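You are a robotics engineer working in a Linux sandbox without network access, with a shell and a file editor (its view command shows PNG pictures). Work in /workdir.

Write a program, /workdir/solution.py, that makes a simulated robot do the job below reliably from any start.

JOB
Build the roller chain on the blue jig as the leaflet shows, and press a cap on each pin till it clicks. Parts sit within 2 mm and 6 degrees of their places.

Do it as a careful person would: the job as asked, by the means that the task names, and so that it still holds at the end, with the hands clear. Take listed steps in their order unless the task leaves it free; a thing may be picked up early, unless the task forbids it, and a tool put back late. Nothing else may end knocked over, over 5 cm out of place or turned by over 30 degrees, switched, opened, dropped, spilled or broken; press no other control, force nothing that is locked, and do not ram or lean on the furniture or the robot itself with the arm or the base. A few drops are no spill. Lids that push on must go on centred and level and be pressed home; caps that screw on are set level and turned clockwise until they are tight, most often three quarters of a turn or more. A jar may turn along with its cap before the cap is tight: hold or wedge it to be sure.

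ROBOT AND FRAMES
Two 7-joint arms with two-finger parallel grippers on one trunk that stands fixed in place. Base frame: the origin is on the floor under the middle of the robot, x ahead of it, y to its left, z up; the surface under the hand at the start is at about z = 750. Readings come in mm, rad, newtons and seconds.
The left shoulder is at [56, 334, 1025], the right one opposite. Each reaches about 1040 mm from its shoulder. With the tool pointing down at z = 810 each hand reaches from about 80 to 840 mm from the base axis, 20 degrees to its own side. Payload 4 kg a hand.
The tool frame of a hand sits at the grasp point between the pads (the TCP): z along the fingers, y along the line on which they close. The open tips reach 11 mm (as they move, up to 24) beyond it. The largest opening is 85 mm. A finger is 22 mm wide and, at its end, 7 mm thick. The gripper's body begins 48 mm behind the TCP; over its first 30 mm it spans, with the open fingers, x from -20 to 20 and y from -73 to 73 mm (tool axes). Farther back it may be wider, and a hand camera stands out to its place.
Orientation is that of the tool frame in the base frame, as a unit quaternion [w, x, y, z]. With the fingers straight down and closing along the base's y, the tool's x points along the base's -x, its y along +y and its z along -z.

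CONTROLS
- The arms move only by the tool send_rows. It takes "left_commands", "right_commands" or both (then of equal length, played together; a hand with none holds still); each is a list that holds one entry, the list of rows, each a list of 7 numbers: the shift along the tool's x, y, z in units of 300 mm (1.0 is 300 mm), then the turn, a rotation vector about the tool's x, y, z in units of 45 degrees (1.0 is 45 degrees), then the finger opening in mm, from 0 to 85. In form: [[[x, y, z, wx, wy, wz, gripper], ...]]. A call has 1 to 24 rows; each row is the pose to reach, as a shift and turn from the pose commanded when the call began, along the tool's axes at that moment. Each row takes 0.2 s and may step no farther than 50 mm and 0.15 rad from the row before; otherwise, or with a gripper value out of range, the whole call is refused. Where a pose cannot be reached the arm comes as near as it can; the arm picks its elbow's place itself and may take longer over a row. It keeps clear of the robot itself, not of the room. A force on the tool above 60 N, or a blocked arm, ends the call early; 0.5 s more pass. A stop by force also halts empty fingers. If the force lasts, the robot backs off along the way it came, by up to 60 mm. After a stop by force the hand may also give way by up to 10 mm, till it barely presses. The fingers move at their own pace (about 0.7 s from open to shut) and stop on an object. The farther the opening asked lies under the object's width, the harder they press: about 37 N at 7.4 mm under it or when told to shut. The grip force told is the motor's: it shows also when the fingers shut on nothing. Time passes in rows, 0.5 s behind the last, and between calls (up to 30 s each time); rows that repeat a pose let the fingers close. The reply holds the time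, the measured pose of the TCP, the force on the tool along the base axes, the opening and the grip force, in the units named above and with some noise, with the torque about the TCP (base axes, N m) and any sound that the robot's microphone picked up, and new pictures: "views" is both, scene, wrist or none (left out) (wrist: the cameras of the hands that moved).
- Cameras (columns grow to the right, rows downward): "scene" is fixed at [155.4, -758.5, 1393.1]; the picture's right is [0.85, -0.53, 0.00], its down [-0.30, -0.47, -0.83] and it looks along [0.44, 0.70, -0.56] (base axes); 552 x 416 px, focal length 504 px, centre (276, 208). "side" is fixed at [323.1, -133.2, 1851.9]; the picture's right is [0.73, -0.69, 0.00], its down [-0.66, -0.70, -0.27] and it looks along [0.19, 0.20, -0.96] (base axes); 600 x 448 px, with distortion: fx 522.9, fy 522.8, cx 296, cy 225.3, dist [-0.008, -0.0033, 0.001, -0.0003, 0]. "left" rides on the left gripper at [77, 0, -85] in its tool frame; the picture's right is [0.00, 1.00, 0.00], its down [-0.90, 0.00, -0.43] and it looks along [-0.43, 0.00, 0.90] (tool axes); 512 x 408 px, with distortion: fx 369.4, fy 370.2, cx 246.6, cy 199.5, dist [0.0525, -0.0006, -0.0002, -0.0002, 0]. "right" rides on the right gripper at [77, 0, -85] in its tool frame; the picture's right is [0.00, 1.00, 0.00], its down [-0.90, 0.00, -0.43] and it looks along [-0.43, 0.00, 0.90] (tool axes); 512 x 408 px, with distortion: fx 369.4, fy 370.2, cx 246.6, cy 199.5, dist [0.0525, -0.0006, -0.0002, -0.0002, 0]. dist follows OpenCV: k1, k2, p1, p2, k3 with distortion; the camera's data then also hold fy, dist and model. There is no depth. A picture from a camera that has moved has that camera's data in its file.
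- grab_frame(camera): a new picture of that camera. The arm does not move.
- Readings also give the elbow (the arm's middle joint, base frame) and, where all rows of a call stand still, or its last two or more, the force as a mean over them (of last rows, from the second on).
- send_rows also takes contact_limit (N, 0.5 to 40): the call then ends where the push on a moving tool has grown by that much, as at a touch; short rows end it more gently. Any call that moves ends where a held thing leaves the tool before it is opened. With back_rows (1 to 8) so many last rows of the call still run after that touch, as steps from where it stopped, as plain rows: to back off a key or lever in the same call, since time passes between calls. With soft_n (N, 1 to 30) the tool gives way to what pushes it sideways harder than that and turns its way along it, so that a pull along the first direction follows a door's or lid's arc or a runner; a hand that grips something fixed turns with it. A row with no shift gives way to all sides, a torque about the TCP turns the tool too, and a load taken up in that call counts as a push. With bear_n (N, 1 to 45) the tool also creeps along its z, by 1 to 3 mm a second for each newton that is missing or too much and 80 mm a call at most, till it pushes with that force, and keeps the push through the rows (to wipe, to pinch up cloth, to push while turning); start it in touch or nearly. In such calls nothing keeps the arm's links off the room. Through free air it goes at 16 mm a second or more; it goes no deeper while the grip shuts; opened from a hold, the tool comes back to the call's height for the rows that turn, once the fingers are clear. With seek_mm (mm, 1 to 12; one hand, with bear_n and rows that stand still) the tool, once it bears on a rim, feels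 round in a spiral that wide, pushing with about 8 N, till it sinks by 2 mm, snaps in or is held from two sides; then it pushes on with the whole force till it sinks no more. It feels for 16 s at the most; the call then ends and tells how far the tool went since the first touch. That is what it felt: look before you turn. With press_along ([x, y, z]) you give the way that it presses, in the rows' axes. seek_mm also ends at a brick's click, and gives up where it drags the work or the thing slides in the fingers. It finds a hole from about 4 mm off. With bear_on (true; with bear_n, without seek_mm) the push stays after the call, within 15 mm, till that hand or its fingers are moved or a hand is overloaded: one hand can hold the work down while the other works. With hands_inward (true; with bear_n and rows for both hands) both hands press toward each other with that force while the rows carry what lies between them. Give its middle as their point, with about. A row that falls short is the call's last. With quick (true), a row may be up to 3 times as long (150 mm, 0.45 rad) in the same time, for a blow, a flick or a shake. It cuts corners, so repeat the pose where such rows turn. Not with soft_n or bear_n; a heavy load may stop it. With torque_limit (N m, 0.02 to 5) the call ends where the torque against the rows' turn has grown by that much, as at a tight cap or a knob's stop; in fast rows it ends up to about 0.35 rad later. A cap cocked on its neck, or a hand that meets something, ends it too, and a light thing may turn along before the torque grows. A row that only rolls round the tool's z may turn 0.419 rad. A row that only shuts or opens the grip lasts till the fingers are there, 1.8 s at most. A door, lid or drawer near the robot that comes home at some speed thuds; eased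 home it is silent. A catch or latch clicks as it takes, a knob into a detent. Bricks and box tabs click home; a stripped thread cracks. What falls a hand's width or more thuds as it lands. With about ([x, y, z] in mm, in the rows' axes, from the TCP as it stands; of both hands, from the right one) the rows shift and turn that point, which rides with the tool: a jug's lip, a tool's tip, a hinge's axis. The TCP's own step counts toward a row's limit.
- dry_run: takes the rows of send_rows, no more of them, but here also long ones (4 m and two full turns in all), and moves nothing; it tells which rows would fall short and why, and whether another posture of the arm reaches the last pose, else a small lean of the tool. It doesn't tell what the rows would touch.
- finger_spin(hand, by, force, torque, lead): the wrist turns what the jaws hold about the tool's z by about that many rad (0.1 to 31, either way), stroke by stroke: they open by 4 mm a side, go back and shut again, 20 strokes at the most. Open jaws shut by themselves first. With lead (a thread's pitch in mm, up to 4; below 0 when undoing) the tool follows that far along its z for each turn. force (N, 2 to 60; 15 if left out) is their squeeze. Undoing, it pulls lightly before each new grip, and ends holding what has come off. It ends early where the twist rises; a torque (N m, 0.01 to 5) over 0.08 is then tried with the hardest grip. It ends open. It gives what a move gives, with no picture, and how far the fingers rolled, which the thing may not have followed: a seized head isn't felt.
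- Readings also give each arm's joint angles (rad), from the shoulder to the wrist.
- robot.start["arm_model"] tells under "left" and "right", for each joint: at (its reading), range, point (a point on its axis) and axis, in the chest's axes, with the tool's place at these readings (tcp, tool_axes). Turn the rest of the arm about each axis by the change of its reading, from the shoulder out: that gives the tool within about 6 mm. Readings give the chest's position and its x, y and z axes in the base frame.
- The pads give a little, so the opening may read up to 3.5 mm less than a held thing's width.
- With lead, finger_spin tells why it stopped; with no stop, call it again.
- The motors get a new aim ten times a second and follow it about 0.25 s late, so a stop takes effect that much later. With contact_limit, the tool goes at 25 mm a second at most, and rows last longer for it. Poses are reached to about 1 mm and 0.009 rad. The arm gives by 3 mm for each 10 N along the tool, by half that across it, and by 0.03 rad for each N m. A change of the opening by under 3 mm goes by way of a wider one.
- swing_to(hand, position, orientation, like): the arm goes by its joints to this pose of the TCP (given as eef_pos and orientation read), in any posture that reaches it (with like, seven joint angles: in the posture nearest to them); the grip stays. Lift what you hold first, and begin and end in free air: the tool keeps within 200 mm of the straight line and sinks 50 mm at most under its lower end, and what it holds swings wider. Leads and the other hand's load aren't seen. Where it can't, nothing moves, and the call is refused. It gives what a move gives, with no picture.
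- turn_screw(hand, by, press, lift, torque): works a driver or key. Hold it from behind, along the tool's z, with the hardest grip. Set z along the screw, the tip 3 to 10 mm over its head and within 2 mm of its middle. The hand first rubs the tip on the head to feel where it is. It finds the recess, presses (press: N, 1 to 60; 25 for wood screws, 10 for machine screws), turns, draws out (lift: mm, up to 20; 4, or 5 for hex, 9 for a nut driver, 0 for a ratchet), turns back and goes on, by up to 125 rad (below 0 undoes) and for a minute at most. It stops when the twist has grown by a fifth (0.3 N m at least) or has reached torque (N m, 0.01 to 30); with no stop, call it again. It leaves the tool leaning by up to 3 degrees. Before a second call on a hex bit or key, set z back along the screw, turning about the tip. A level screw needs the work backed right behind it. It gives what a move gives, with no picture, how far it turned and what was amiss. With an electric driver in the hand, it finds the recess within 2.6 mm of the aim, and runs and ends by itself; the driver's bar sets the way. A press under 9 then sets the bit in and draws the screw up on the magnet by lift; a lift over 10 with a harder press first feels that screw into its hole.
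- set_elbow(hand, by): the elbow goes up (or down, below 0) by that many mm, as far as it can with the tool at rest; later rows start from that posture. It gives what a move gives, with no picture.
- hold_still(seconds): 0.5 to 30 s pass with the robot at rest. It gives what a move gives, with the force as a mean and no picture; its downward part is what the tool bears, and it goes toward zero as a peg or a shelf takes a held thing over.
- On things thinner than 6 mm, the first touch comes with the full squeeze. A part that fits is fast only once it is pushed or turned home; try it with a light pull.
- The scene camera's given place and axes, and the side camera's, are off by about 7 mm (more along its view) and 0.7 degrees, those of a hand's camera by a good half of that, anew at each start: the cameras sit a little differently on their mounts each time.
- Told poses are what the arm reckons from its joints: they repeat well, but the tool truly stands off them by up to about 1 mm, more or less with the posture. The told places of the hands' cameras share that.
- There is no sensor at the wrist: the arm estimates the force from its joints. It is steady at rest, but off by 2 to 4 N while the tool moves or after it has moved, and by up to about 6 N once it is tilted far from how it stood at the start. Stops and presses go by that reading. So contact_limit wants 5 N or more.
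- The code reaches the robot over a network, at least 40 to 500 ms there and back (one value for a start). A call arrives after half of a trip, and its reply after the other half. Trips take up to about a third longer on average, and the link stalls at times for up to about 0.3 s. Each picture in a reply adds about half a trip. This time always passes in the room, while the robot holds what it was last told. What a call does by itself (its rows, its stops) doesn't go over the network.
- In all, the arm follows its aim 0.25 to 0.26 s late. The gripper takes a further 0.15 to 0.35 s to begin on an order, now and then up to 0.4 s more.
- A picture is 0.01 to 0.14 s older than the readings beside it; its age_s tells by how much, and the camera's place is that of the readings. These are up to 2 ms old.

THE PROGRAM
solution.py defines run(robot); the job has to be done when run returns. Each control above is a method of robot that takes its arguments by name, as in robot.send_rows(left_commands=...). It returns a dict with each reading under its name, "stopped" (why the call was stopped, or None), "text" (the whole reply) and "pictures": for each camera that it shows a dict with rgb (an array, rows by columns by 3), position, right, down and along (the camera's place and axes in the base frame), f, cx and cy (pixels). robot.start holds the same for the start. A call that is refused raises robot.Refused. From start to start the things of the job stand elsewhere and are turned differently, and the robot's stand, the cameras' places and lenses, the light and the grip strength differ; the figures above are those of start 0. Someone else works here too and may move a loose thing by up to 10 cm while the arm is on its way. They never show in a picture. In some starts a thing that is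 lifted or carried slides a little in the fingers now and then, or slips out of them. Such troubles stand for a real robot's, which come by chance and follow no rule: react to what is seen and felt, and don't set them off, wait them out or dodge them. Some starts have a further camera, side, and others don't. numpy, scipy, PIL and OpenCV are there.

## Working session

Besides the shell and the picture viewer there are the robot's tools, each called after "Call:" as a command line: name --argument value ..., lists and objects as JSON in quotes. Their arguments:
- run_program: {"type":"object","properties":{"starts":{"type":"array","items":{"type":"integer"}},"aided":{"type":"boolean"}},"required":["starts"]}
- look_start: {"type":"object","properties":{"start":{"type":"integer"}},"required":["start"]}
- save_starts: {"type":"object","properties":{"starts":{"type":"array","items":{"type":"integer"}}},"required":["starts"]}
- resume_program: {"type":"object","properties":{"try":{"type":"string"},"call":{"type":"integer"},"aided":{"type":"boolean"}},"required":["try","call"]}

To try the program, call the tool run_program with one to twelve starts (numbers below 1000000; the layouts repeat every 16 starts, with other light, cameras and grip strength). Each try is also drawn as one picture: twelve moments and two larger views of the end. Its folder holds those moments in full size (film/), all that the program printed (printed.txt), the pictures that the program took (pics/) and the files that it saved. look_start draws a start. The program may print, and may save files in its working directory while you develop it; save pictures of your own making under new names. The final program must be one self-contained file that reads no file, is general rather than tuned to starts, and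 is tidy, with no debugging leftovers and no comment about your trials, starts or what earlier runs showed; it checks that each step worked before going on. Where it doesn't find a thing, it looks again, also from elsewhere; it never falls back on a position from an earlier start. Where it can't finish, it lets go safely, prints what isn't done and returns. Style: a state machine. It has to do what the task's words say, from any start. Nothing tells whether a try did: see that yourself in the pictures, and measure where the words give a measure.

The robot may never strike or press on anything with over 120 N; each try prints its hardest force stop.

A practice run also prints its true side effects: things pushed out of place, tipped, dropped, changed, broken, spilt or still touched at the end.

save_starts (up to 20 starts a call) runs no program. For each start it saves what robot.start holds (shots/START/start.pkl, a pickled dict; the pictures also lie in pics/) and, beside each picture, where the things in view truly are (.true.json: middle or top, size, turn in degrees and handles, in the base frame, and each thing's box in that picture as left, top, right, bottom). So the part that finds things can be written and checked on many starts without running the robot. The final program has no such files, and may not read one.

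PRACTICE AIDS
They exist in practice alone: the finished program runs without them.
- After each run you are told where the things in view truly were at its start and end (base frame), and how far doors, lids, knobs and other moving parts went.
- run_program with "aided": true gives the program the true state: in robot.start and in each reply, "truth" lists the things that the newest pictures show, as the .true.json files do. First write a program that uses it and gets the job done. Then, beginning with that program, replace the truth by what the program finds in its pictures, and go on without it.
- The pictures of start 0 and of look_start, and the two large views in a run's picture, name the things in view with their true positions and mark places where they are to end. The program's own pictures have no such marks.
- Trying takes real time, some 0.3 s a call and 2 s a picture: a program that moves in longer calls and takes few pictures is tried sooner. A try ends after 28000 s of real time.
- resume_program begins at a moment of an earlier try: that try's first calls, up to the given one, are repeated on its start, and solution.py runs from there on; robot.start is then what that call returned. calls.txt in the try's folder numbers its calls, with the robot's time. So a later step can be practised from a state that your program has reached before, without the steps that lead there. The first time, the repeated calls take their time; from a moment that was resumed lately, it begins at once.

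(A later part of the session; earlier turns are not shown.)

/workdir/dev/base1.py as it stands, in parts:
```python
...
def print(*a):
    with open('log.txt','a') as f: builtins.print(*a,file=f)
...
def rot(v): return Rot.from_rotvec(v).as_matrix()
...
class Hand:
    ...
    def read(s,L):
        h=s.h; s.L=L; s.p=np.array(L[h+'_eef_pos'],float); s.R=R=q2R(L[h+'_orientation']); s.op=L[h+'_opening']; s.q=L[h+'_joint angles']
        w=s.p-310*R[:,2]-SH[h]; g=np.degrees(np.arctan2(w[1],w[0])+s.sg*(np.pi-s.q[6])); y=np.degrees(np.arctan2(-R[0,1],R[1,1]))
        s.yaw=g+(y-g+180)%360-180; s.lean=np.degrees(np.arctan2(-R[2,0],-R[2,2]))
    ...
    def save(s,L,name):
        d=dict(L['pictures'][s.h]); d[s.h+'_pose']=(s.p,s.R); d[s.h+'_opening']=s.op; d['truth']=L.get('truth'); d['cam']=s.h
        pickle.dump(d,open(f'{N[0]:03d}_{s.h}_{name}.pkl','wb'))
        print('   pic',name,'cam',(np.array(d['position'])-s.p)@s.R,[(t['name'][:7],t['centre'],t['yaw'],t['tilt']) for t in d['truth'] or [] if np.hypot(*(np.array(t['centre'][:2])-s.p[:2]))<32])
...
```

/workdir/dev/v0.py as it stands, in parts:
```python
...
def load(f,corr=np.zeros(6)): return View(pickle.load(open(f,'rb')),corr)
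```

```bash
mkdir -p /workdir/dev/src && cd /workdir/dev/src && cat > a_geometry.py <<'E'
"""Builds the roller chain on the blue jig: pins, outer plates, roller links, outer plates, caps.

Lengths are in mm, angles in rad, and poses in the robot's base frame unless a name says otherwise.
"""
from functools import cached_property, lru_cache
from itertools import product

import cv2
import numpy as np
from scipy.optimize import least_squares
from scipy.spatial import ConvexHull
from scipy.spatial.transform import Rotation

# ---------------------------------------------------------------- geometry

X, Y, Z = np.eye(3)
DEG = np.pi / 180
FINGERS_DOWN = np.diag([-1.0, 1.0, -1.0])


def norm(vector):
    return float(np.sqrt(np.dot(vector, vector)))


def unit(vectors):
    return vectors / (np.linalg.norm(vectors, axis=-1, keepdims=True) + 1e-12)


def wrap(angle):
    return (angle + np.pi) % (2 * np.pi) - np.pi


def spin(rotvec):
    return cv2.Rodrigues(np.asarray(rotvec, float))[0]


def rotvec_of(rot):
    return Rotation.from_matrix(rot).as_rotvec()


def tool_rot(yaw, lean=0.0, roll=0.0):
    """A tool that points down, leant about its closing axis; a lean below 0 raises the camera."""
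    return spin(yaw * Z) @ spin(-lean * Y) @ spin(roll * X) @ FINGERS_DOWN


def tool_angles(rot):
    """Yaw, lean and roll, as tool_rot takes them."""
    m = rot @ FINGERS_DOWN
    return np.array([np.arctan2(m[1, 0], m[0, 0]), np.arcsin(np.clip(m[2, 0], -1, 1)),
                     np.arctan2(m[2, 1], m[2, 2])])


class Pose:
    def __init__(self, pos=(0, 0, 0), rot=np.eye(3)):
        self.pos, self.rot = np.array(pos, float), rot

    def __matmul__(self, other):
        return Pose(self.pos + self.rot @ other.pos, self.rot @ other.rot)

    def __call__(self, points):
        return np.asarray(points) @ self.rot.T + self.pos

    def local(self, points):
        return (points - self.pos) @ self.rot

    def inverse(self):
        return Pose(-self.pos @ self.rot, self.rot.T)

    def raised(self, height):
        return Pose(self.pos + height * Z, self.rot)

    def nudged(self, twist):
        """Shifted by the first three numbers and turned about its own origin by the last three."""
        return Pose(self.pos + twist[:3], spin(twist[3:]) @ self.rot)

    def twist_from(self, other):
        return np.r_[self.pos - other.pos, rotvec_of(self.rot @ other.rot.T)]


class Solids:
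    """A body made of convex pieces, each given by its corners."""

    def __init__(self, pieces):
        self.pieces = [np.array(piece, float) for piece in pieces]
        faces = [np.unique(ConvexHull(piece).equations.round(5), axis=0) for piece in self.pieces]
        most = max(map(len, faces))
        self.faces = np.array([np.resize(face, (most, 4)) for face in faces])
        self.corners = np.concatenate(self.pieces)
        self.radius = np.linalg.norm(self.corners, axis=1).max()

    def blocks(self, points, eye):
        """Which of the points the body hides from the eye."""
        normals, offsets = self.faces[..., :3], self.faces[..., 3:]
        at_point = normals @ points.T + offsets
        slope = (normals @ eye)[..., None] + offsets - at_point
        crossing = -at_point / np.where(abs(slope) < 1e-9, 1e-9, slope)
        enter = np.where(slope < 0, crossing, 0).max(1)
        leave = np.where(slope < 0, 1, crossing).min(1)
        return (np.maximum(enter, 0) < np.minimum(leave, 1)).any(0)


def disc(x, low, high, radius):
    angles = np.arange(12) * np.pi / 6
    return [(x + radius * np.cos(a), radius * np.sin(a), z) for a in angles for z in (low, high)]


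def box(xs, ys, zs):
    return list(product(xs, ys, zs))


E
cat > b_shapes.py <<'E'
# ---------------------------------------------------------------- what the parts look like

TABLE = 750.0
PITCH = 50.8
JIG_TOP, STAND_TOP, REST_TOP = TABLE + 12, TABLE + 14, TABLE + 18
SPIKE_HEIGHT, POST_HEIGHT = 20.0, 32.0


def circle(x, y, radius, count):
    angles = (np.arange(count) + 0.5) * 2 * np.pi / count
    outward = np.c_[np.cos(angles), np.sin(angles)]
    return [x, y] + radius * outward, outward


def line(start, end, count):
    """A straight stretch of an outline that runs anticlockwise."""
    along = np.subtract(end, start)
    points = start + np.outer((np.arange(count) + 0.5) / count, along)
    return points, np.tile(unit(np.array([along[1], -along[0]])), (count, 1))


def side_plate():
    """The outline of a chain plate: two round ends and a waist."""
    ends, outward = circle(PITCH / 2, 0, 12.5, 26)
    keep = outward[:, 0] > -0.5
    x = np.linspace(-15, 15, 11)
    waist = np.c_[x, 9.1 + 0.0035 * x ** 2], unit(np.c_[-0.007 * x, np.ones(len(x))])
    half = np.r_[ends[keep], waist[0]], np.r_[outward[keep], waist[1]]
    return np.r_[half[0], -half[0]], np.r_[half[1], -half[1]]


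def rim(outline, z, face, crease=1.0, hole=False):
    """The edge where a wall meets a flat face that looks up (1) or down (-1).

    crease is the edge's weight where both surfaces show, and 1 its weight against the background.
    """
    points, outward = outline
    count = len(points)
    return (np.c_[points, np.full(count, z)], np.c_[outward, np.zeros(count)] * (-1 if hole else 1),
            np.full(count, face), np.full(count, crease), np.full(count, hole))


class Shape:
    def __init__(self, name, rims, tubes, pieces):
        self.name, self.tubes, self.solids = name, tubes, Solids(pieces)
        self.points, self.walls, self.faces, self.creases, self.holes = map(np.concatenate, zip(*rims))
        self.height = np.ptp(self.solids.corners[:, 2])

    def edges(self, eye):
        """The edges that show from eye: points, tangents, outward normals, weights, and which are rims."""
        sight = eye - self.points
        face, wall = self.faces * sight[:, 2] > 0, (self.walls * sight).sum(1) > 0
        weights = np.where(face & wall, self.creases, np.where(self.holes, face, face | wall))
        lifted = self.faces[:, None] * Z
        parts = [(self.points, self.walls @ spin(np.pi / 2 * Z), np.where(face[:, None], self.walls, lifted),
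                  weights, np.ones(len(face), bool), self.points + 0.4 * (self.walls + lifted))]
        for x, low, high, radius, count, weight in self.tubes:
            spread = np.arccos(min(1.0, radius / np.hypot(eye[0] - x, eye[1])))
            angles = np.arctan2(eye[1], eye[0] - x) + np.repeat([spread, -spread], count)
            outward = np.c_[np.cos(angles), np.sin(angles), 0 * angles]
            points = x * X + radius * outward + np.outer(np.tile(np.linspace(low, high, count), 2), Z)
            parts.append((points, np.tile(Z, (2 * count, 1)), outward, np.full(2 * count, weight),
                          np.zeros(2 * count, bool), points + 0.4 * outward))
        *columns, probes = map(np.concatenate, zip(*parts))
        shown = np.flatnonzero(columns[3] > 0)
        shown = shown[~self.solids.blocks(probes[shown], eye)]
        return [column[shown] for column in columns]


def plate_pieces(low, high):
    return [disc(-PITCH / 2, low, high, 12.5), disc(PITCH / 2, low, high, 12.5),
            box((-PITCH / 2, PITCH / 2), (-9, 9), (low, high))]


ENDS = (-PITCH / 2, PITCH / 2)
SPIKES = PITCH * np.array([-1.5, -0.5, 0.5, 1.5])
POSTS = PITCH * np.array([-2.5, 2.5])
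JIG_CORNERS = np.array([(167.2, -35.1), (167.2, 35.1), (-167.2, 35.1), (-167.2, -35.1)])

PIN = Shape(
    "pin",
    [rim(circle(0, 0, 5.7, 18), 23.7, 1, 0.5), rim(circle(0, 0, 2.7, 10), 24, 1, hole=True),
     rim(circle(0, 0, 9, 24), -20, 1, 0), rim(circle(0, 0, 9, 24), -21, -1),
     rim(circle(0, 0, 5.7, 12), -23.7, -1, 0.5)],
    [(0, -17, 19, 6, 9, 0.7)],
    [disc(0, -24, 24, 5.9), disc(0, -21, -20, 9)])
CAP = Shape(
    "cap",
    [rim(circle(0, 0, 9.4, 28), 5, 1, 0.6), rim(circle(0, 0, 9.4, 28), -5, -1, 0.6),
     rim(circle(0, 0, 2.7, 12), 5, 1, hole=True), rim(circle(0, 0, 6.4, 16), -5, -1, hole=True)],
    [(0, -3, 3, 9.5, 3, 1.0)],
    [disc(0, -5, 5, 9.4)])
PLATE = Shape(
    "plate",
    [rim(side_plate(), 2 * s, s, 0) for s in (1, -1)]
    + [rim(circle(x, 0, 6.6, 16), 2 * s, s, 0, hole=True) for s in (1, -1) for x in ENDS],
    [], plate_pieces(-2, 2))
LINK = Shape(
    "link",
    [rim(side_plate(), z * s, face * s, crease) for s in (1, -1) for z, face, crease in ((15.3, 1, 0), (11.3, -1, 0))]
    + [rim(circle(x, 0, 6.6, 16), 15.3 * s, s, hole=True) for s in (1, -1) for x in ENDS],
    [], plate_pieces(11.3, 15.3) + plate_pieces(-15.3, -11.3) + [disc(x, -11.3, 11.3, 11) for x in ENDS])
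JIG_OUTLINE = [line(JIG_CORNERS[k - 1], JIG_CORNERS[k], 14 if k % 2 else 56) for k in range(4)]
JIG = Shape(
    "jig",
    [rim(side, z, face, 0) for side in JIG_OUTLINE for z, face in ((0, 1), (-10.8, -1))]
    + [rim(circle(x, 0, 11.1, 24), 9.2, 1, 0) for x in POSTS]
    + [rim(circle(x, y, 4.5, 8), 3.4, 1, 0) for x in (-155.4, 155.4) for y in (-24.3, 24.3)],
    [(x, 2, 14, 2.3, 5, 1.0) for x in SPIKES],
    [box((-167, 167), (-35, 35), (-12, 0))] + [disc(x, 0, SPIKE_HEIGHT, 2.2) for x in SPIKES]
    + [disc(x, 0, z, radius) for x in POSTS for z, radius in ((9, 11), (POST_HEIGHT, 5.8))])


class Thing:
    def __init__(self, shape, pose):
        self.shape, self.pose = shape, pose


# ---------------------------------------------------------------- what the gripper looks like

def tip_reach(opening):
    """How far the finger tips stand beyond the TCP: they swing on 57.5 mm links."""
    return np.sqrt(57.5 ** 2 - (opening / 2 - 5.7) ** 2) - 33


@lru_cache(maxsize=None)
def finger_solids(opening):
    """Both fingers in the tool frame: the pads, the links behind them and the knuckles."""
    inner, tip = opening / 2, tip_reach(opening)
    pad = box((-11, 11), (0, 7.5), (-38, -4)) + box((-7.5, 7.5), (0, 7.5), [0])
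    follower = box((-8, 8), (5, 10.5), [-9]) + box((-9, 9), (5, 14), [-20]) + box((-9, 9), (5, 20), [-50])
    knuckle = box((-20, 20), (1, 17), (-38, -46)) + box((-20, 20), (6 - inner, 28 - inner), [-75 - tip])
    driver = box((-12, 12), (6, 30), (-36, -46)) + box((-12, 12), (20 - inner, 72 - inner), [-62 - tip])
    return Solids([(np.array(piece) + [0, inner, tip]) * [1, side, 1]
                   for piece in (pad, follower, knuckle, driver) for side in (1, -1)])


E
cat > c_view.py <<'E'
# ---------------------------------------------------------------- pictures, and fitting shapes to them

class View:
    """A picture from a hand's camera, with the hand as it stood then."""

    def __init__(self, picture, tool, opening, mount):
        self.rgb, self.tool, self.camera = picture["rgb"], tool, tool @ mount
        self.fingers = finger_solids(round(opening))
        self.focal = np.array([picture["f"], picture.get("fy", picture["f"])])
        self.centre = np.array([picture["cx"], picture["cy"]])
        self.distortion = np.array(picture.get("dist", np.zeros(5)), float)
        self.size = np.array(self.rgb.shape[1::-1])

    def project(self, points):
        local = self.camera.local(points)
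        flat = np.clip(local[..., :2] / np.maximum(local[..., 2:], 1.0), -3, 3)
        x, y = flat[..., 0], flat[..., 1]
        r2 = np.minimum(x * x + y * y, 1.0)
        k1, k2, p1, p2, k3 = self.distortion
        radial = 1 + r2 * (k1 + r2 * (k2 + r2 * k3))
        return self.centre + self.focal * np.stack([x * radial + 2 * p1 * x * y + p2 * (r2 + 2 * x * x),
                                                    y * radial + 2 * p2 * x * y + p1 * (r2 + 2 * y * y)], -1)

    def locate(self, pixels, height):
        """Where the rays through these pixels come down to that height."""
        matrix = np.r_[np.c_[np.diag(self.focal), self.centre], [Z]]
        flat = cv2.undistortPoints(np.array(pixels, float).reshape(-1, 1, 2), matrix, self.distortion)[:, 0]
        rays = np.c_[flat, np.ones(len(flat))] @ self.camera.rot.T
        return self.camera.pos + rays * ((height - self.camera.pos[2]) / np.minimum(rays[:, 2:], -0.05))

    def shows(self, pixels, margin=3):
        return ((pixels > margin) & (pixels < self.size - 1 - margin)).all(-1)

    def scale(self, point):
        """Pixels to a mm at that point."""
        return self.focal[0] / max(self.camera.local(point)[2], 30.0)

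    def outline_mask(self, solids, pose, grow=0):
        mask = np.zeros(self.rgb.shape[:2], np.uint8)
        for piece in solids.pieces:
            hull = cv2.convexHull(self.project(pose(piece)).round().astype(np.int32))
            cv2.fillConvexPoly(mask, hull, 1)
            if grow:
                cv2.polylines(mask, [hull], True, 1, 2 * grow)
        return mask > 0

    @cached_property
    def finger_mask(self):
        return self.outline_mask(self.fingers, self.tool, 3)

    @cached_property
    def light(self):
        """The picture, smoothed, with its shadows lifted and its exposure evened out."""
        image = (cv2.GaussianBlur(self.rgb.astype(np.float32), (0, 0), 0.7) + 4) ** 0.6
        return image * np.float32(100 / np.median(image[~self.finger_mask]))

    @cached_property
    def hsv(self):
        """Hue in degrees, saturation from 0 to 1, and value against that of most of the picture."""
        hue, saturation, value = cv2.split(cv2.cvtColor(
            cv2.GaussianBlur(self.rgb.astype(np.float32), (0, 0), 0.8), cv2.COLOR_RGB2HSV))
        return hue, saturation, value / np.median(value[~self.finger_mask])

    @cached_property
    def blue(self):
        hue, saturation, value = self.hsv
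        return (abs(hue - 214) < 20) & (saturation > 0.37) & (value > 0.3) & ~self.finger_mask


def sample(image, pixels):
    flat = pixels.reshape(len(pixels), -1, 2).astype(np.float32)
    values = cv2.remap(image, flat, None, cv2.INTER_LINEAR, borderMode=cv2.BORDER_REPLICATE)
    return values.reshape(pixels.shape[:-1] + image.shape[2:])


class Outline:
    """The edges that a thing shows in a view, where neither the fingers nor other things hide them."""

    def __init__(self, view, thing, others=()):
        eye, pose = view.camera.pos, thing.pose
        points, tangents, normals, weights, rims = thing.shape.edges(pose.local(eye))
        points, tangents, normals = pose(points), tangents @ pose.rot.T, normals @ pose.rot.T
        pixels = view.project(points)
        along = unit(view.project(points + 0.2 * tangents) - pixels)
        across = along[:, ::-1] * [1, -1]
        across *= np.sign((across * (view.project(points + 0.2 * normals) - pixels)).sum(1, keepdims=True) + 1e-9)
        probes = points + 0.3 * normals
        shown = view.shows(pixels) & ~view.fingers.blocks(view.tool.local(probes), view.tool.local(eye))
        sight = unit(pose.pos - eye)
        for other in others:
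            offset = other.pose.pos - eye
            aside = norm(offset - sight * (offset @ sight))
            if other is not thing and aside < thing.shape.solids.radius + other.shape.solids.radius:
                shown &= ~other.shape.solids.blocks(other.pose.local(probes), other.pose.local(eye))
        self.view, self.share = view, weights[shown].sum() / (weights.sum() + 1e-9)
        self.points, self.pixels, self.along, self.across, self.weights, self.rims = (
            column[shown] for column in (points, pixels, along, across, weights, rims))

    def edge_offsets(self, window):
        """For each point: how many pixels outward the best edge within the window lies, and its strength."""
        steps = np.arange(-window - 1, window + 1.1, 0.5)
        grid = (self.pixels[:, None, None] + steps[:, None, None] * self.across[:, None, None]
                + np.array([-1.0, 0.0, 1.0])[:, None] * self.along[:, None, None])
        patch = sample(self.view.light, grid)
        profile = patch.mean(2)
        slope = np.linalg.norm(profile[:, 2:] - profile[:, :-2], axis=-1)
        askew = np.linalg.norm(patch[:, 2:-2, 2] - patch[:, 2:-2, 0], axis=-1) / 2
        before, here, after, steps = slope[:, :-2], slope[:, 1:-1], slope[:, 2:], steps[2:-2]
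        strength = np.where((here >= before) & (here > after), np.maximum(here - askew, 0), 0)
        best = np.arange(len(here)), (np.sqrt(strength) * np.exp(-0.5 * (steps / window) ** 2)).argmax(1)
        vertex = 0.25 * (before - after) / np.minimum(before - 2 * here + after, -1e-6)
        return steps[best[1]] + np.clip(vertex[best], -0.25, 0.25), strength[best]

    def equations(self, origin, window):
        """How each edge point moves with a twist about origin, how far it should move, and its weight."""
        offsets, strength = self.edge_offsets(window)
        moved = self.view.project(self.points[:, None] + 0.1 * np.eye(3)) - self.pixels[:, None]
        shift = (moved * self.across[:, None]).sum(-1) / 0.1
        weights = self.weights * strength ** 2 / (strength ** 2 + 3.0 ** 2)
        return np.c_[shift, np.cross(self.points - origin, shift)], offsets, weights

    def agreement(self):
        """From 0 to 1: how much of the outline lies on clear edges of the picture."""
        if len(self.points) < 8:
            return 0.0
        offsets, strength = self.edge_offsets(2)
        tolerance = 0.55 + 0.15 * self.view.scale(self.points.mean(0))
        votes = strength / (strength + 2.0) * np.exp(-0.5 * (offsets / tolerance) ** 2)
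        return float(votes @ self.weights / self.weights.sum())


def stiffness(shifts, turns, axes=np.eye(3)):
    """The weight of a prior that allows these shifts (mm) and turns (degrees) along and about the axes."""
    frame = np.kron(np.eye(2), axes)
    return frame @ np.diag(np.r_[shifts, DEG * np.array(turns)] ** -2.0) @ frame.T


def fit(views, things, prior, windows, others=(), anchor=None):
    """Moves the things, as one body, onto the edges in the views. Returns the weight of the result."""
    anchor, weight = anchor or things[0].pose, prior
    for window in windows:
        body = things[0].pose
        outlines = [Outline(view, thing, [*things, *others]) for view in views for thing in things]
        rows = [outline.equations(body.pos, window) for outline in outlines if len(outline.points)]
        if not rows:
            break
        jacobian, offsets, weights = map(np.concatenate, zip(*rows))
        drift, twist = body.twist_from(anchor), np.zeros(6)
        for spread in np.geomspace(window, 0.2 + 0.15 * window, 5):
            robust = weights / (1 + ((offsets - jacobian @ twist) / spread) ** 2) / 0.7 ** 2
            weight = (jacobian.T * robust) @ jacobian + prior
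            twist = np.linalg.solve(weight, (jacobian.T * robust) @ offsets - prior @ drift)
        change = body.nudged(twist) @ body.inverse()
        for thing in things:
            thing.pose = change @ thing.pose
    return weight


# ---------------------------------------------------------------- the jig, and calibrating the cameras on it

def rough_jig(views):
    """The jig as the blue patch of its size in the views, or None."""
    votes = np.zeros((550, 800), np.uint8)
    for view in views:
        pixels = np.argwhere(cv2.morphologyEx(view.blue.astype(np.uint8), cv2.MORPH_OPEN, np.ones((5, 5))))
        if len(pixels):
            cells = (view.locate(pixels[:, ::-1], JIG_TOP - 3)[:, :2] / 2 + [0, 400]).astype(int)
            votes[tuple(cells[((cells >= 0) & (cells < votes.shape)).all(1)].T)] = 1
    count, labels = cv2.connectedComponents(cv2.morphologyEx(votes, cv2.MORPH_CLOSE, np.ones((5, 5))))
    for label in range(1, count):
        middle, sides, angle = cv2.minAreaRect((np.argwhere(labels == label) * 2 - [0, 800]).astype(np.float32))
        if 310 < max(sides) < 380 and 55 < min(sides) < 110:
            yaw = (angle * DEG + (sides[0] < sides[1]) * np.pi / 2) % np.pi
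            return Thing(JIG, Pose([*middle, JIG_TOP], spin(yaw * Z)))
    return None


def sight_jig(view, guess):
    """The jig's pose in the camera's frame and the weight of that measure, or None where it shows badly."""
    jig = Thing(JIG, guess)
    if Outline(view, jig).share < 0.3:
        return None
    photo, view.light = view.light, cv2.GaussianBlur(view.blue * np.float32(50), (0, 0), 1.5)[..., None].repeat(3, 2)
    fit([view], [jig], stiffness([10, 10, 10], [0.5, 0.5, 2]), (30, 20, 10, 5))
    view.light = photo
    weight = fit([view], [jig], stiffness([10, 10, 10], [1, 1, 2]), (4, 3, 2, 2))
    if Outline(view, jig).agreement() < 0.45:
        return None
    arm_error = np.linalg.inv(stiffness([0.7, 0.7, 0.7], [0.12, 0.12, 0.12]))
    return view.camera.inverse() @ jig.pose, np.linalg.cholesky(np.linalg.inv(np.linalg.inv(weight) + arm_error)).T


def calibrate(views_by_hand, mounts, jig):
    """The cameras' true mounts and the jig's pose, which together explain all views of the jig."""
    sightings = [(hand, view.tool, *seen) for hand, views in enumerate(views_by_hand) for view in views
                 for seen in [sight_jig(view, jig.pose)] if seen]
    looseness = np.r_[np.tile([5, 5, 8, 0.01, 0.01, 0.01], 2), 50, 50, 0.2]

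    def unpack(x):
        return ([mount @ Pose().nudged(x[6 * k:6 * k + 6]) for k, mount in enumerate(mounts)],
                jig.pose.nudged(np.r_[x[12:14], 0, 0, 0, x[14]]))

    def residuals(x):
        cameras, pose = unpack(x)
        return np.concatenate([root @ (tool @ cameras[hand] @ seen).twist_from(pose)
                               for hand, tool, seen, root in sightings] + [x / looseness])

    solution = least_squares(residuals, np.zeros(15), x_scale=looseness, loss="soft_l1", f_scale=2)
    return *unpack(solution.x), [sum(hand == k for hand, *_ in sightings) for k in range(2)]


E
cd .. && cat > lib.py <<'E'
import glob,pickle,sys,os,time,json
HERE=os.path.dirname(os.path.abspath(__file__))
for _f in sorted(glob.glob(HERE+'/src/[a-z]_*.py')): exec(compile(open(_f).read(),_f,'exec'))
from PIL import Image
np.set_printoptions(suppress=True,precision=2,linewidth=200)
def rundir(s): return glob.glob(HERE+f'/../runs/00[67]_start{s}')[0]
def told(d):
    u,_,vt=np.linalg.svd(np.array([d['right'],d['down'],d['along']],float).T); return Pose(d['position'],u@vt)
def raw(f):
    d=pickle.load(open(f,'rb')); d['file']=f; d['tool']=Pose(*d[d['cam']+'_pose']); d['op']=d[d['cam']+'_opening']; return d
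def mk(d,mount):
    v=View(d,d['tool'],max(d['op'],0),mount); v.d=d; return v
def CAL(s): return {h:Pose(*m) for h,m in pickle.load(open(HERE+'/cal.pk','rb'))[s].items()}
def views(s,pat='*',dirs=None):
    c=CAL(s); return [mk(d,c[d['cam']]) for D in (dirs or [rundir(s)]) for d in map(raw,sorted(glob.glob(D+f'/{pat}.pkl')))]
KIND={'chain pin':PIN,'roller link':LINK,'retaining cap':CAP,'outer plate':PLATE}
def draw(v,things,S=2,others=(),fingers=False,box=None,gamma=.7):
    im=cv2.resize((255*(v.rgb/255.)**gamma).astype(np.uint8),None,fx=S,fy=S,interpolation=cv2.INTER_CUBIC)
    for t in things:
        for a in (Outline(v,t,[*things,*others]).pixels+.5)*S-.5: cv2.circle(im,(int(a[0]*8),int(a[1]*8)),9,(0,255,0),-1,cv2.LINE_AA,3)
    if fingers:
        for p in v.fingers.pieces: cv2.polylines(im,[cv2.convexHull(((v.project(v.tool(p))+.5)*S).astype(np.int32))],True,(255,255,0),1)
    if box:
        c=np.clip((v.project(things[0].pose.pos)*S).astype(int),box,[im.shape[1]-box,im.shape[0]-box]); im=im[c[1]-box:c[1]+box,c[0]-box:c[0]+box]
    return im
def sheet(ims,cols,name='a'):
    h=max(i.shape[0] for i in ims); w=max(i.shape[1] for i in ims); W=np.zeros((h*((len(ims)+cols-1)//cols),w*cols,3),np.uint8)
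    for k,i in enumerate(ims): W[k//cols*h:k//cols*h+i.shape[0],k%cols*w:k%cols*w+i.shape[1]]=i
    Image.fromarray(W).save(HERE+f'/../pics/{name}.png')
E
cat > t_cal.py <<'E'
from lib import *
out={}
for s in range(16):
    if s==10: continue
    ds=[raw(f) for f in sorted(glob.glob(rundir(s)+'/*.pkl')) if f.endswith(('survey.pkl','jig.pkl'))]
    t0=time.time()
    M=[(lambda d:d['tool'].inverse()@told(d))(next(d for d in ds if d['cam']==h)) for h in('left','right')]
    V=[[mk(d,M[k]) for d in ds if d['cam']==h] for k,h in enumerate(('left','right'))]
    jig=rough_jig([v for l in V for v in l if 'survey' in v.d['file']])
    m,p,n=calibrate(V,M,jig)
    print(s,n,'jig',p.pos[:2],np.degrees(rotvec_of(p.rot)[2]).round(2),'rough',p.pos[:2]-jig.pose.pos[:2],[ (m[k].twist_from(M[k])*[1,1,1,1e3,1e3,1e3]).round(1) for k in(0,1)],round(time.time()-t0,1))
    out[s]={'left':(m[0].pos,m[0].rot),'right':(m[1].pos,m[1].rot),'jig':(p.pos,p.rot)}
    E=[]
    for k in(0,1):
        for v in V[k]:
            v.camera=v.tool@m[k]; j=Thing(JIG,p)
            if Outline(v,j).share<.3: continue
            fit([v],[j],stiffness([2,2,2],[.15,.15,.15]),(4,3,2,2)); E.append(np.r_[j.pose.pos-p.pos,Outline(v,j).agreement()])
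    E=np.array(E); print('    rms',np.sqrt((E[:,:3]**2).mean(0)),'agree',E[:,3].min().round(2),E[:,3].mean().round(2))
pickle.dump(out,open('cal.pk','wb'))
E
python3 t_cal.py
```

```text
0 [5, 5] jig [640.2   10.04] 89.86 rough [ 2.62 -1.99] [array([ 0.8, -3.5, -2.7,  7.5, -1.3,  0.6]), array([-2.6,  1.9,  3.2, -2.2,  4. ,  2.9])] 0.4
    rms [1.51 1.92 5.38] agree 0.57 0.69
1 [5, 6] jig [640.71 -91.54] 89.9 rough [0.71 1.46] [array([ 1.9,  0.9, -8.3, -1.2, 12.7,  4.1]), array([-0.2,  3.1,  1.7,  1.2, -0.4, -0.3])] 0.4
    rms [1.43 2.31 3.47] agree 0.5 0.64
2 [4, 4] jig [539.71 -90.56] 90.0 rough [3.08 2.68] [array([-1.8, -0.1, -5.4, -7.7, 10.5, -2.4]), array([ 4.9,  3.2, -9.8,  4.4, -4.9,  5.9])] 0.4
    rms [0.47 2.28 2.22] agree 0.55 0.69
3 [4, 6] jig [589.6  -89.97] 90.02 rough [1.6  4.03] [array([-0.1, -0.2, -8.7, -1.2,  8.6, -1. ]), array([ 0.8,  5.5,  0.2,  7.1, -3.5, -6.6])] 0.4
    rms [1.63 2.05 2.48] agree 0.47 0.66
4 [4, 4] jig [540.56 -39.72] 89.56 rough [7.56 1.28] [array([  3.4,  -3.7, -10. , -10.9,  -0.6,  -2.1]), array([-0.7,  2.4, -3.3, -2.7, -2.4,  8.5])] 0.3
    rms [1.41 1.29 3.86] agree 0.34 0.63
5 [5, 5] jig [640.12   9.48] 90.11 rough [4.12 4.48] [array([-1.4,  1.6, -0.8, -5.9, -3.4,  0. ]), array([-1.2, -0.3, -0.5, -1.4, -7.5, -6.7])] 0.4
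    rms [1.57 1.6  4.51] agree 0.58 0.7
6 [5, 5] jig [590.36 -40.25] 90.03 rough [5.77 0.85] [array([ -3.5,   1. ,   2.8,  -8.6, -10.8,  -2.9]), array([  1. ,  -1.7, -10.1,   2.1,   2.6,   2.8])] 0.4
    rms [1.18 1.18 3.88] agree 0.51 0.7
7 [5, 5] jig [639.98 -39.54] 90.17 rough [ 1.98 -1.54] [array([-2. , -0.3, -9.4, -3.8,  1.9, -7.1]), array([-1. , -1.4, -3.5,  1.1, 16.9,  2.9])] 0.4
    rms [0.82 1.75 3.58] agree 0.6 0.7
8 [5, 5] jig [640.11 -39.79] 90.23 rough [-1.89  0.21] [array([ -2.8,   0.2,  -5.3, -11.6,  -8.9,   1.8]), array([  5.5,  -2.9, -13.7,   8. ,  10.5,  -2. ])] 0.4
    rms [1.49 1.62 2.27] agree 0.68 0.72
9 [4, 6] jig [ 590.42 -140.59] 90.3 rough [ 4.96 -0.51] [array([ 4.4,  0.5, -8.9, -2.9, 11. , -3.7]), array([-2.3,  1.9, -5.4,  8.6, -7.6, -2.8])] 0.4
    rms [1.27 1.69 2.8 ] agree 0.58 0.74
11 [5, 6] jig [639.69 -88.63] 90.22 rough [4.69 5.37] [array([ -4.7,  -3.1,  -5.7, -17.9,   4.1, -16.1]), array([ 4.5,  1.5, -8.6, -0.6,  1.9, -5.7])] 0.5
    rms [1.88 1.8  2.12] agree 0.62 0.69
12 [4, 5] jig [540.31 -90.68] 89.93 rough [-1.69 -0.68] [array([ 3.4, -1.9, -1. , -0.7, -4. ,  2.7]), array([  9.2,  -1. , -11.4,   4.1,  -1.9,   6.3])] 0.4
    rms [0.88 2.01 2.71] agree 0.59 0.66
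13 [5, 4] jig [590.77 -41.16] 89.83 rough [6.77 0.84] [array([ 0.5,  1. , -6.3,  5.2, -6.1,  4.6]), array([ 1.7,  0.5, -7.7, -0.5, -3.8,  2.1])] 0.4
    rms [1.   1.25 4.62] agree 0.49 0.69
14 [3, 4] jig [540.21  10.42] 89.81 rough [-0.79  1.42] [array([ 6.1,  3. , -9.6, -9.5,  6.1, -6. ]), array([ 1.6, -1.8, -6.9,  4.8, 10.8,  3.5])] 0.3
    rms [0.9  1.45 2.18] agree 0.52 0.69
15 [5, 5] jig [589.87   9.06] 90.06 rough [-4.36  4.14] [array([ 0.6,  2.2, -7. , -4.2,  9.5,  5. ]), array([-1.4,  3.8, -3.3, -7.9,  5.4,  1.1])] 0.4
    rms [1.41 1.19 2.62] agree 0.44 0.68
```

```bash
cd /workdir/dev && cat > t1.py <<'E'
from lib import *
s=0; c=CAL(s); ims=[]
for v in views(s,'*survey')+views(s,'*jig')+views(s,'*low'):
    j=Thing(JIG,c['jig'])
    if Outline(v,j).share<.3: continue
    fit([v],[j],stiffness([2,2,2],[.15,.15,.15]),(4,3,2,2)); print(v.d['file'][-22:],j.pose.pos-c['jig'].pos,round(Outline(v,j).agreement(),2))
    ims.append(draw(v,[j],S=1.5,fingers=True))
sheet([ims[i] for i in(1,4,5,6)],2)
E
python3 t1.py
```

```text
0/001_right_survey.pkl [ 1.46  1.8  -1.35] 0.77
0/003_right_survey.pkl [ 0.32  2.19 -9.47] 0.6
t0/004_left_survey.pkl [  2.62  -0.98 -11.45] 0.62
t0/006_left_survey.pkl [ 1.66 -1.12 -0.94] 0.78
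tart0/012_left_jig.pkl [-0.93 -4.39  2.7 ] 0.75
tart0/013_left_jig.pkl [-2.33  1.07 -4.7 ] 0.57
tart0/014_left_jig.pkl [0.26 0.95 2.18] 0.78
art0/024_right_jig.pkl [-0.92 -1.43 -4.01] 0.61
art0/025_right_jig.pkl [2.01 1.61 3.45] 0.73
art0/026_right_jig.pkl [ 0.17 -0.85 -2.09] 0.69
art0/027_right_low.pkl [ 0.12 -0.63  3.79] 0.55
```

View /workdir/pics/a.png

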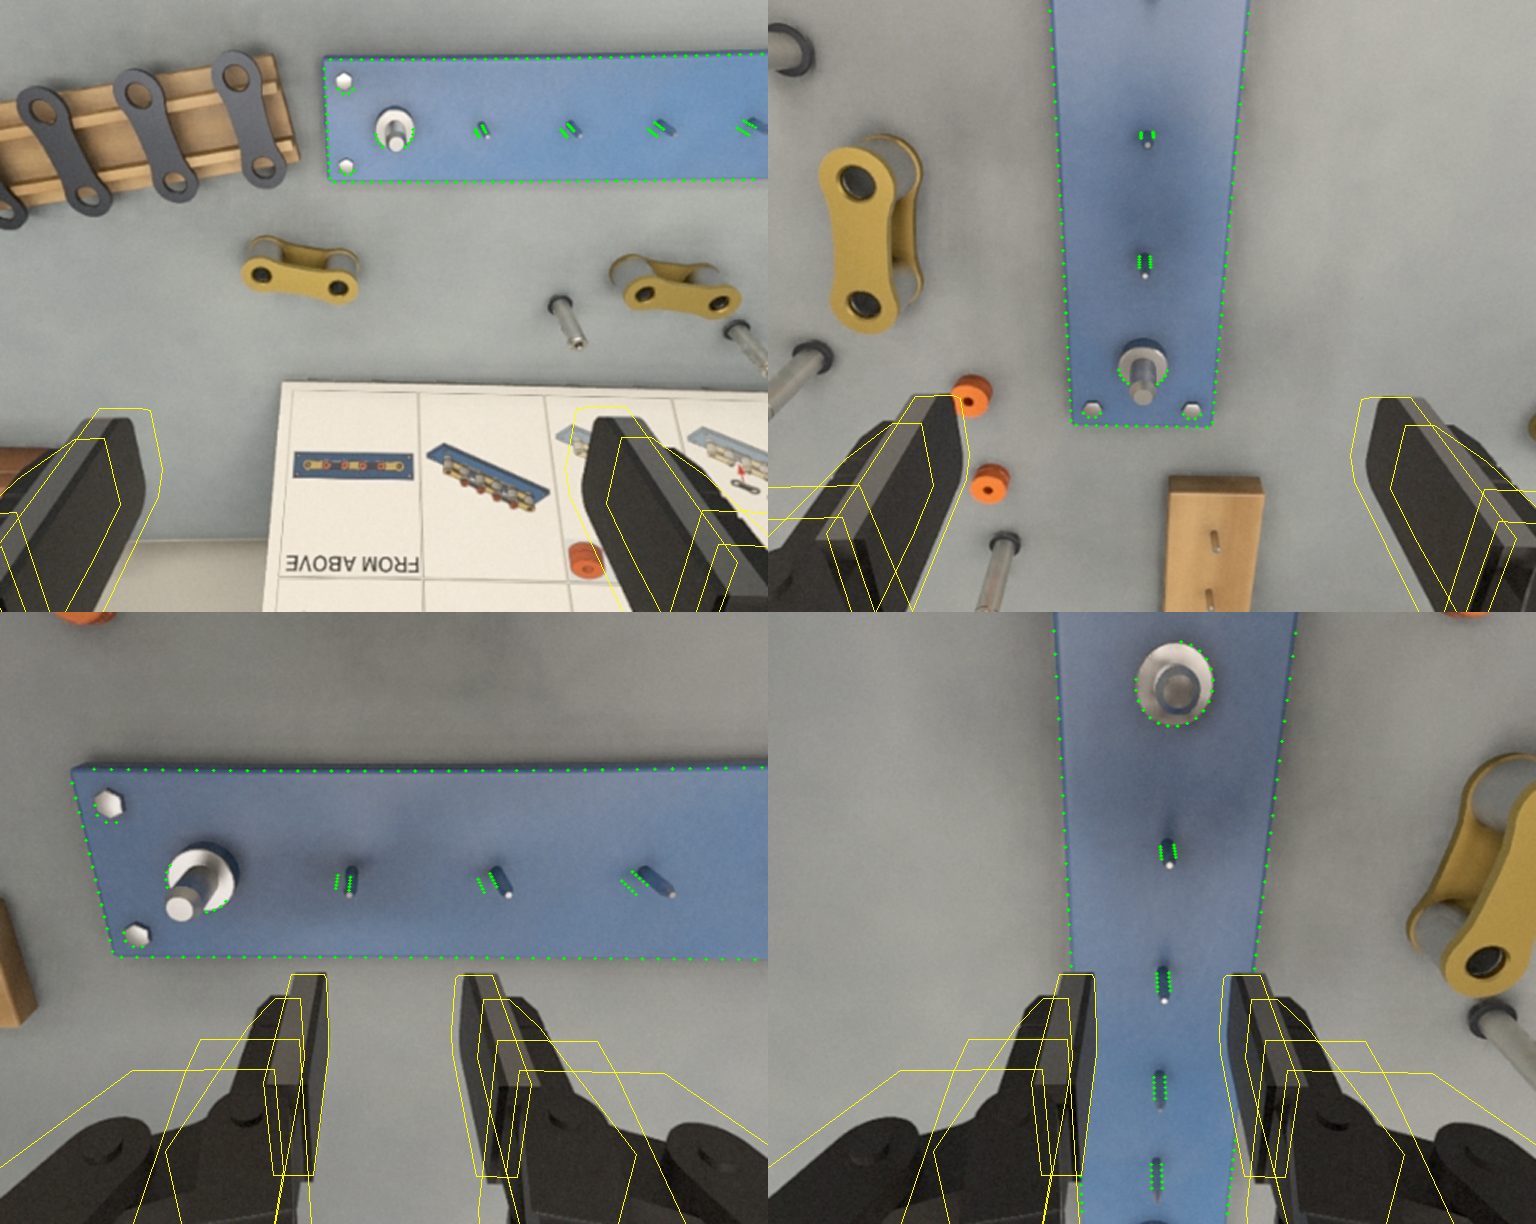

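```bash
cd /workdir/dev && python3 - <<'E'
import re
p='src/b_shapes.py'; s=open(p).read()
s=s.replace("[rim(side, z, face, 0) for side in JIG_OUTLINE for z, face in ((0, 1), (-10.8, -1))]","[rim(side, z, face, 0.6) for side in JIG_OUTLINE for z, face in ((-0.3, 1), (-10.8, -1))]")
s=s.replace("rim(circle(x, 0, 11.1, 24), 9.2, 1, 0)","rim(circle(x, 0, 11.1, 24), 9.2, 1)").replace("3.4, 1, 0) for x in (-155.4","3.4, 1) for x in (-155.4")
open(p,'w').write(s)
E
cat > t2.py <<'E'
from lib import *
s=0; c=CAL(s); ims=[]
for v in views(s,'013*')+views(s,'003*')+views(s,'015*')+views(s,'024*'):
    b=v.rgb.copy(); b[v.blue]=(b[v.blue]*.5+[127,0,0]); ims.append(b)
v=views(s,'013*')[0]; print(v.rgb[96:110,250]); print(np.stack(v.hsv,-1)[96:110,250]); print(v.rgb[224:238,300])
sheet(ims,4)
E
python3 t2.py; python3 t_cal.py | head -12
```

```text
[[ 79  77  71]
 [ 76  72  68]
 [ 74  71  67]
 [ 66  64  62]
 [ 61  60  60]
 [ 36  37  38]
 [ 33  35  40]
 [ 31  38  45]
 [ 22  33  45]
 [ 33  47  65]
 [ 42  58  79]
 [ 56  70  93]
 [ 82  92 113]
 [ 90  98 116]]
[[ 40.07   0.1    0.76]
 [ 35.52   0.11   0.73]
 [ 33.83   0.1    0.69]
 [ 33.08   0.07   0.63]
 [ 30.93   0.03   0.54]
 [219.07   0.05   0.42]
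 [215.48   0.18   0.4 ]
 [213.09   0.32   0.43]
 [213.15   0.45   0.49]
 [214.25   0.48   0.62]
 [215.44   0.45   0.76]
 [217.25   0.37   0.9 ]
 [218.79   0.29   1.04]
 [219.89   0.24   1.09]]
[[ 73  95 122]
 [ 72  94 120]
 [ 73  94 123]
 [ 75  97 125]
 [ 70  90 118]
 [ 67  84 106]
 [ 84  93 105]
 [ 97  98 101]
 [101  99  96]
 [104 104  97]
 [105 103  97]
 [108 106 100]
 [109 108 103]
 [108 107 103]]
0 [5, 5] jig [640.13  10.06] 89.88 rough [ 2.54 -1.97] [array([-0.3, -3.8, -3. ,  7.1,  1.6, -0. ]), array([-3.4,  1.9,  3.2, -2.5,  5.1,  2.7])] 0.5
    rms [1.17 1.86 3.65] agree 0.51 0.7
1 [4, 6] jig [639.99 -90.75] 89.91 rough [-0.01  2.25] [array([ 1.5,  1.4, -3.7, -0.1,  5.3,  6. ]), array([-2. ,  3.5,  1.3,  1.4,  4.5, -0.8])] 0.5
    rms [1.49 1.64 2.29] agree 0.57 0.67
2 [4, 4] jig [539.93 -90.24] 89.98 rough [3.31 3.  ] [array([-1.1, -0.2, -5.2, -7.9,  8.3, -2.3]), array([-1.4,  2.8, -8.6,  0.7,  9.2,  6.2])] 0.4
    rms [0.26 1.69 2.26] agree 0.5 0.69
3 [4, 6] jig [589.4  -90.28] 89.94 rough [1.4  3.72] [array([-0.3, -0.3, -6.2, -1. ,  7. , -1.2]), array([ 0.1,  5.8,  0.2,  8. , -1.4, -5.4])] 0.5
    rms [1.26 1.92 2.5 ] agree 0.59 0.68
4 [4, 5] jig [540.11 -40.19] 89.85 rough [7.11 0.81] [array([-1.3, -2.7, -7.6, -3.3,  3.7, -4.8]), array([-1.4,  2.2, -3.4,  0.5, -0.5,  3.5])] 0.4
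    rms [0.45 1.14 2.4 ] agree 0.48 0.66
5 [5, 5] jig [640.01   9.71] 90.12 rough [4.01 4.71] [array([-1.5,  1.6, -0.7, -5.8, -2.6, -0.1]), array([-2.2, -0.3, -0.8, -1. , -4.4, -7. ])] 0.5
    rms [1.37 1.53 3.96] agree 0.46 0.67
```

View /workdir/pics/a.png

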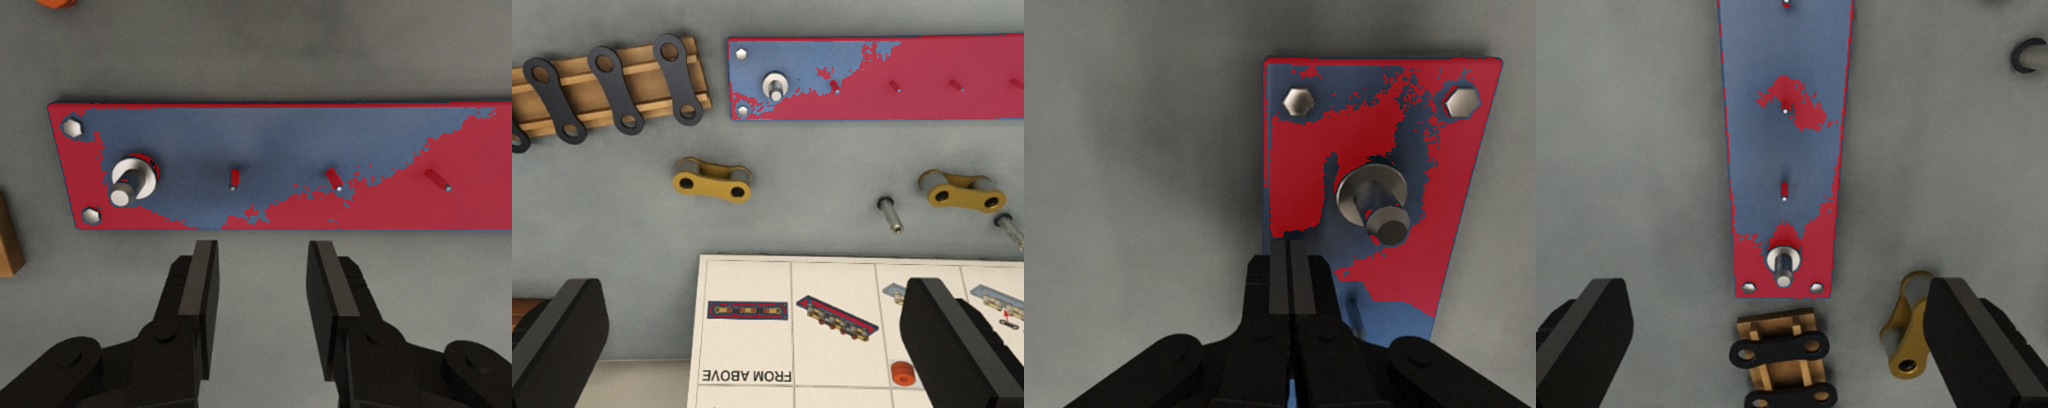

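```bash
cd /workdir/dev && python3 - <<'E'
p='src/b_shapes.py'; s=open(p).read()
s=s.replace('''JIG = Shape(''','''JIG_BASE = Shape(
    "jig", [rim(side, z, face, 0) for side in JIG_OUTLINE for z, face in ((-0.3, 1), (-9, -1))],
    [], [box((-167, 167), (-35, 35), (-9, 0))])
JIG = Shape(''')
open(p,'w').write(s)
p='src/c_view.py'; s=open(p).read()
a=s.index("    @cached_property\n    def light"); b=s.index("def sample")
s=s[:a]+'''    @cached_property
    def tone(self):
        """The smoothed picture's colours as multiples of the grey table's."""
        image = cv2.GaussianBlur(self.rgb.astype(np.float32), (0, 0), 0.7)
        some = image[::4, ::4][~self.finger_mask[::4, ::4]] + 1
        greyness = some.min(1) / some.max(1)
        table = some[greyness >= min(0.8, np.quantile(greyness, 0.8))]
        level = np.median(table.mean(1))
        return image / (level * np.median(table / table.mean(1, keepdims=True), axis=0)).astype(np.float32)

    @cached_property
    def light(self):
        """The picture with its shadows lifted, for finding edges."""
        return 100 * (self.tone + 0.04) ** 0.6

    @cached_property
    def blue(self):
        red, _, blue = cv2.split(self.tone)
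        return (blue - red > 0.1 + 0.1 * blue) & ~self.finger_mask


'''+s[b:]
s=s.replace("    jig = Thing(JIG, guess)\n","    jig = Thing(JIG_BASE, guess)\n").replace("    view.light = photo\n","    view.light, jig.shape = photo, JIG\n")
open(p,'w').write(s)
E
python3 t2.py >/dev/null; python3 t_cal.py
```

```text
0 [5, 5] jig [640.15   9.86] 89.77 rough [ 1.77 -1.15] [array([-0.6, -3.7, -1.1,  7.2, -1.6,  1.5]), array([-3.2,  1.8,  4. , -2.6,  3.4,  3.3])] 0.5
    rms [1.29 1.63 3.83] agree 0.51 0.7
1 [5, 5] jig [640.15 -90.95] 89.86 rough [-12.85   3.05] [array([ 2.2,  0.3, -3.6, -2.3,  2.2,  6.2]), array([-1.9,  3.8,  1.9,  1.4,  3.7, -0.4])] 0.4
    rms [1.41 1.66 2.29] agree 0.56 0.67
2 [4, 5] jig [539.99 -91.69] 89.76 rough [2.99 2.31] [array([ 1.5,  0.7,  0.7, -6.3, -5.1,  2.1]), array([-2.9,  3.1, -9.1,  1.7, 13. ,  9.6])] 0.4
    rms [0.52 1.61 1.99] agree 0.49 0.68
3 [4, 6] jig [589.44 -91.06] 89.85 rough [1.44 2.94] [array([ 1.2,  0.5, -3.7, -0.8, -1.7,  2.5]), array([-1.4,  5.7,  0.2,  8.5,  0.6, -4.3])] 0.4
    rms [1.29 1.97 2.71] agree 0.53 0.65
4 [4, 4] jig [540.09 -40.23] 89.97 rough [6.09 1.77] [array([-1.1, -1.5, -6. ,  2.3,  0.8, -6. ]), array([-0.9,  2.2, -2.5,  0. , -2.3,  0.6])] 0.3
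    rms [0.52 1.4  2.49] agree 0.48 0.66
5 [5, 5] jig [640.05   9.28] 90.1 rough [4.18 4.29] [array([-0.5,  1.9, -0.4, -4.8, -4.1,  0.4]), array([-1.9, -0.4, -0.5, -1.2, -5.7, -6.8])] 0.4
    rms [1.42 1.61 4.21] agree 0.48 0.67
6 [5, 5] jig [590.26 -40.56] 90.01 rough [6.26 0.44] [array([-3.2,  1. ,  2.9, -8.8, -9.7, -2.7]), array([ 1.3, -1.7, -7.8,  1.1, -0.9,  3.4])] 0.5
    rms [1.24 1.29 2.02] agree 0.49 0.69
7 [5, 5] jig [640.13 -39.31] 89.9 rough [ 1.13 -2.31] [array([-0.8,  0. , -7.3, -2.4, -4.3, -4.4]), array([-1.5, -2.2, -0.3, -5.7, 14.6,  6.9])] 0.4
    rms [1.28 1.74 1.87] agree 0.46 0.68
8 [5, 4] jig [639.91 -39.91] 89.82 rough [-3.09 -0.91] [array([ -2.8,   0.7,  -6.2, -10.5,  -7.3,   8.5]), array([  4.7,  -4.2, -12.4,   1.5,   9.5,   3.4])] 0.4
    rms [1.55 1.94 1.66] agree 0.58 0.7
9 [4, 6] jig [ 590.2  -139.62] 90.15 rough [4.2 0.4] [array([ 3.1,  0.5, -6.4, -2.8,  6.5, -0.7]), array([-1.9,  2.2, -5.5,  7.6, -6.1, -0.9])] 0.4
    rms [1.4  1.93 2.58] agree 0.44 0.7
11 [5, 5] jig [639.99 -91.07] 89.96 rough [3.99 1.93] [array([-2.2,  2.5, -2.1,  4.3, -0.4, -6.1]), array([ 3.1,  2.2, -8.8,  4.3,  4.7, -0.8])] 0.4
    rms [1.78 1.4  2.27] agree 0.42 0.68
12 [4, 5] jig [539.49 -89.92] 90.14 rough [-2.51  0.08] [array([ 1.4, -2.3, -2.2, -0.7,  2. ,  1.1]), array([  6.4,  -1.7, -10.4,   2.2,   0.9,   3.3])] 0.4
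    rms [1.45 2.2  2.9 ] agree 0.57 0.64
13 [5, 5] jig [590.22 -40.71] 89.93 rough [2.76 1.3 ] [array([-0.1,  1. , -6.3,  5.4, -5.2,  3.3]), array([-0.4,  0.3, -9.1,  1.2,  1.7,  0.1])] 0.4
    rms [1.04 1.69 2.33] agree 0.46 0.7
14 [4, 4] jig [540.7    9.44] 89.63 rough [-1.3   0.44] [array([ 2.6,  4.7, -4.8, -1.4,  4.5, -2.1]), array([ 0.1, -1.7, -4.8,  2.7, 11.9,  7. ])] 0.3
    rms [1.12 1.56 2.37] agree 0.64 0.72
15 [5, 5] jig [589.67   8.88] 90.02 rough [-4.56  4.94] [array([-0.1,  1.8, -7.3, -4.2, 12.1,  4.1]), array([-3.5,  3.6, -3.3, -9. , 10. ,  1.8])] 0.4
    rms [1.41 1.45 2.36] agree 0.61 0.71Traceback (most recent call last):
  File "/workdir/dev/t2.py", line 5, in <module>
    v=views(s,'013*')[0]; print(v.rgb[96:110,250]); print(np.stack(v.hsv,-1)[96:110,250]); print(v.rgb[224:238,300])
                                                                   ^^^^^
AttributeError: 'View' object has no attribute 'hsv'
```

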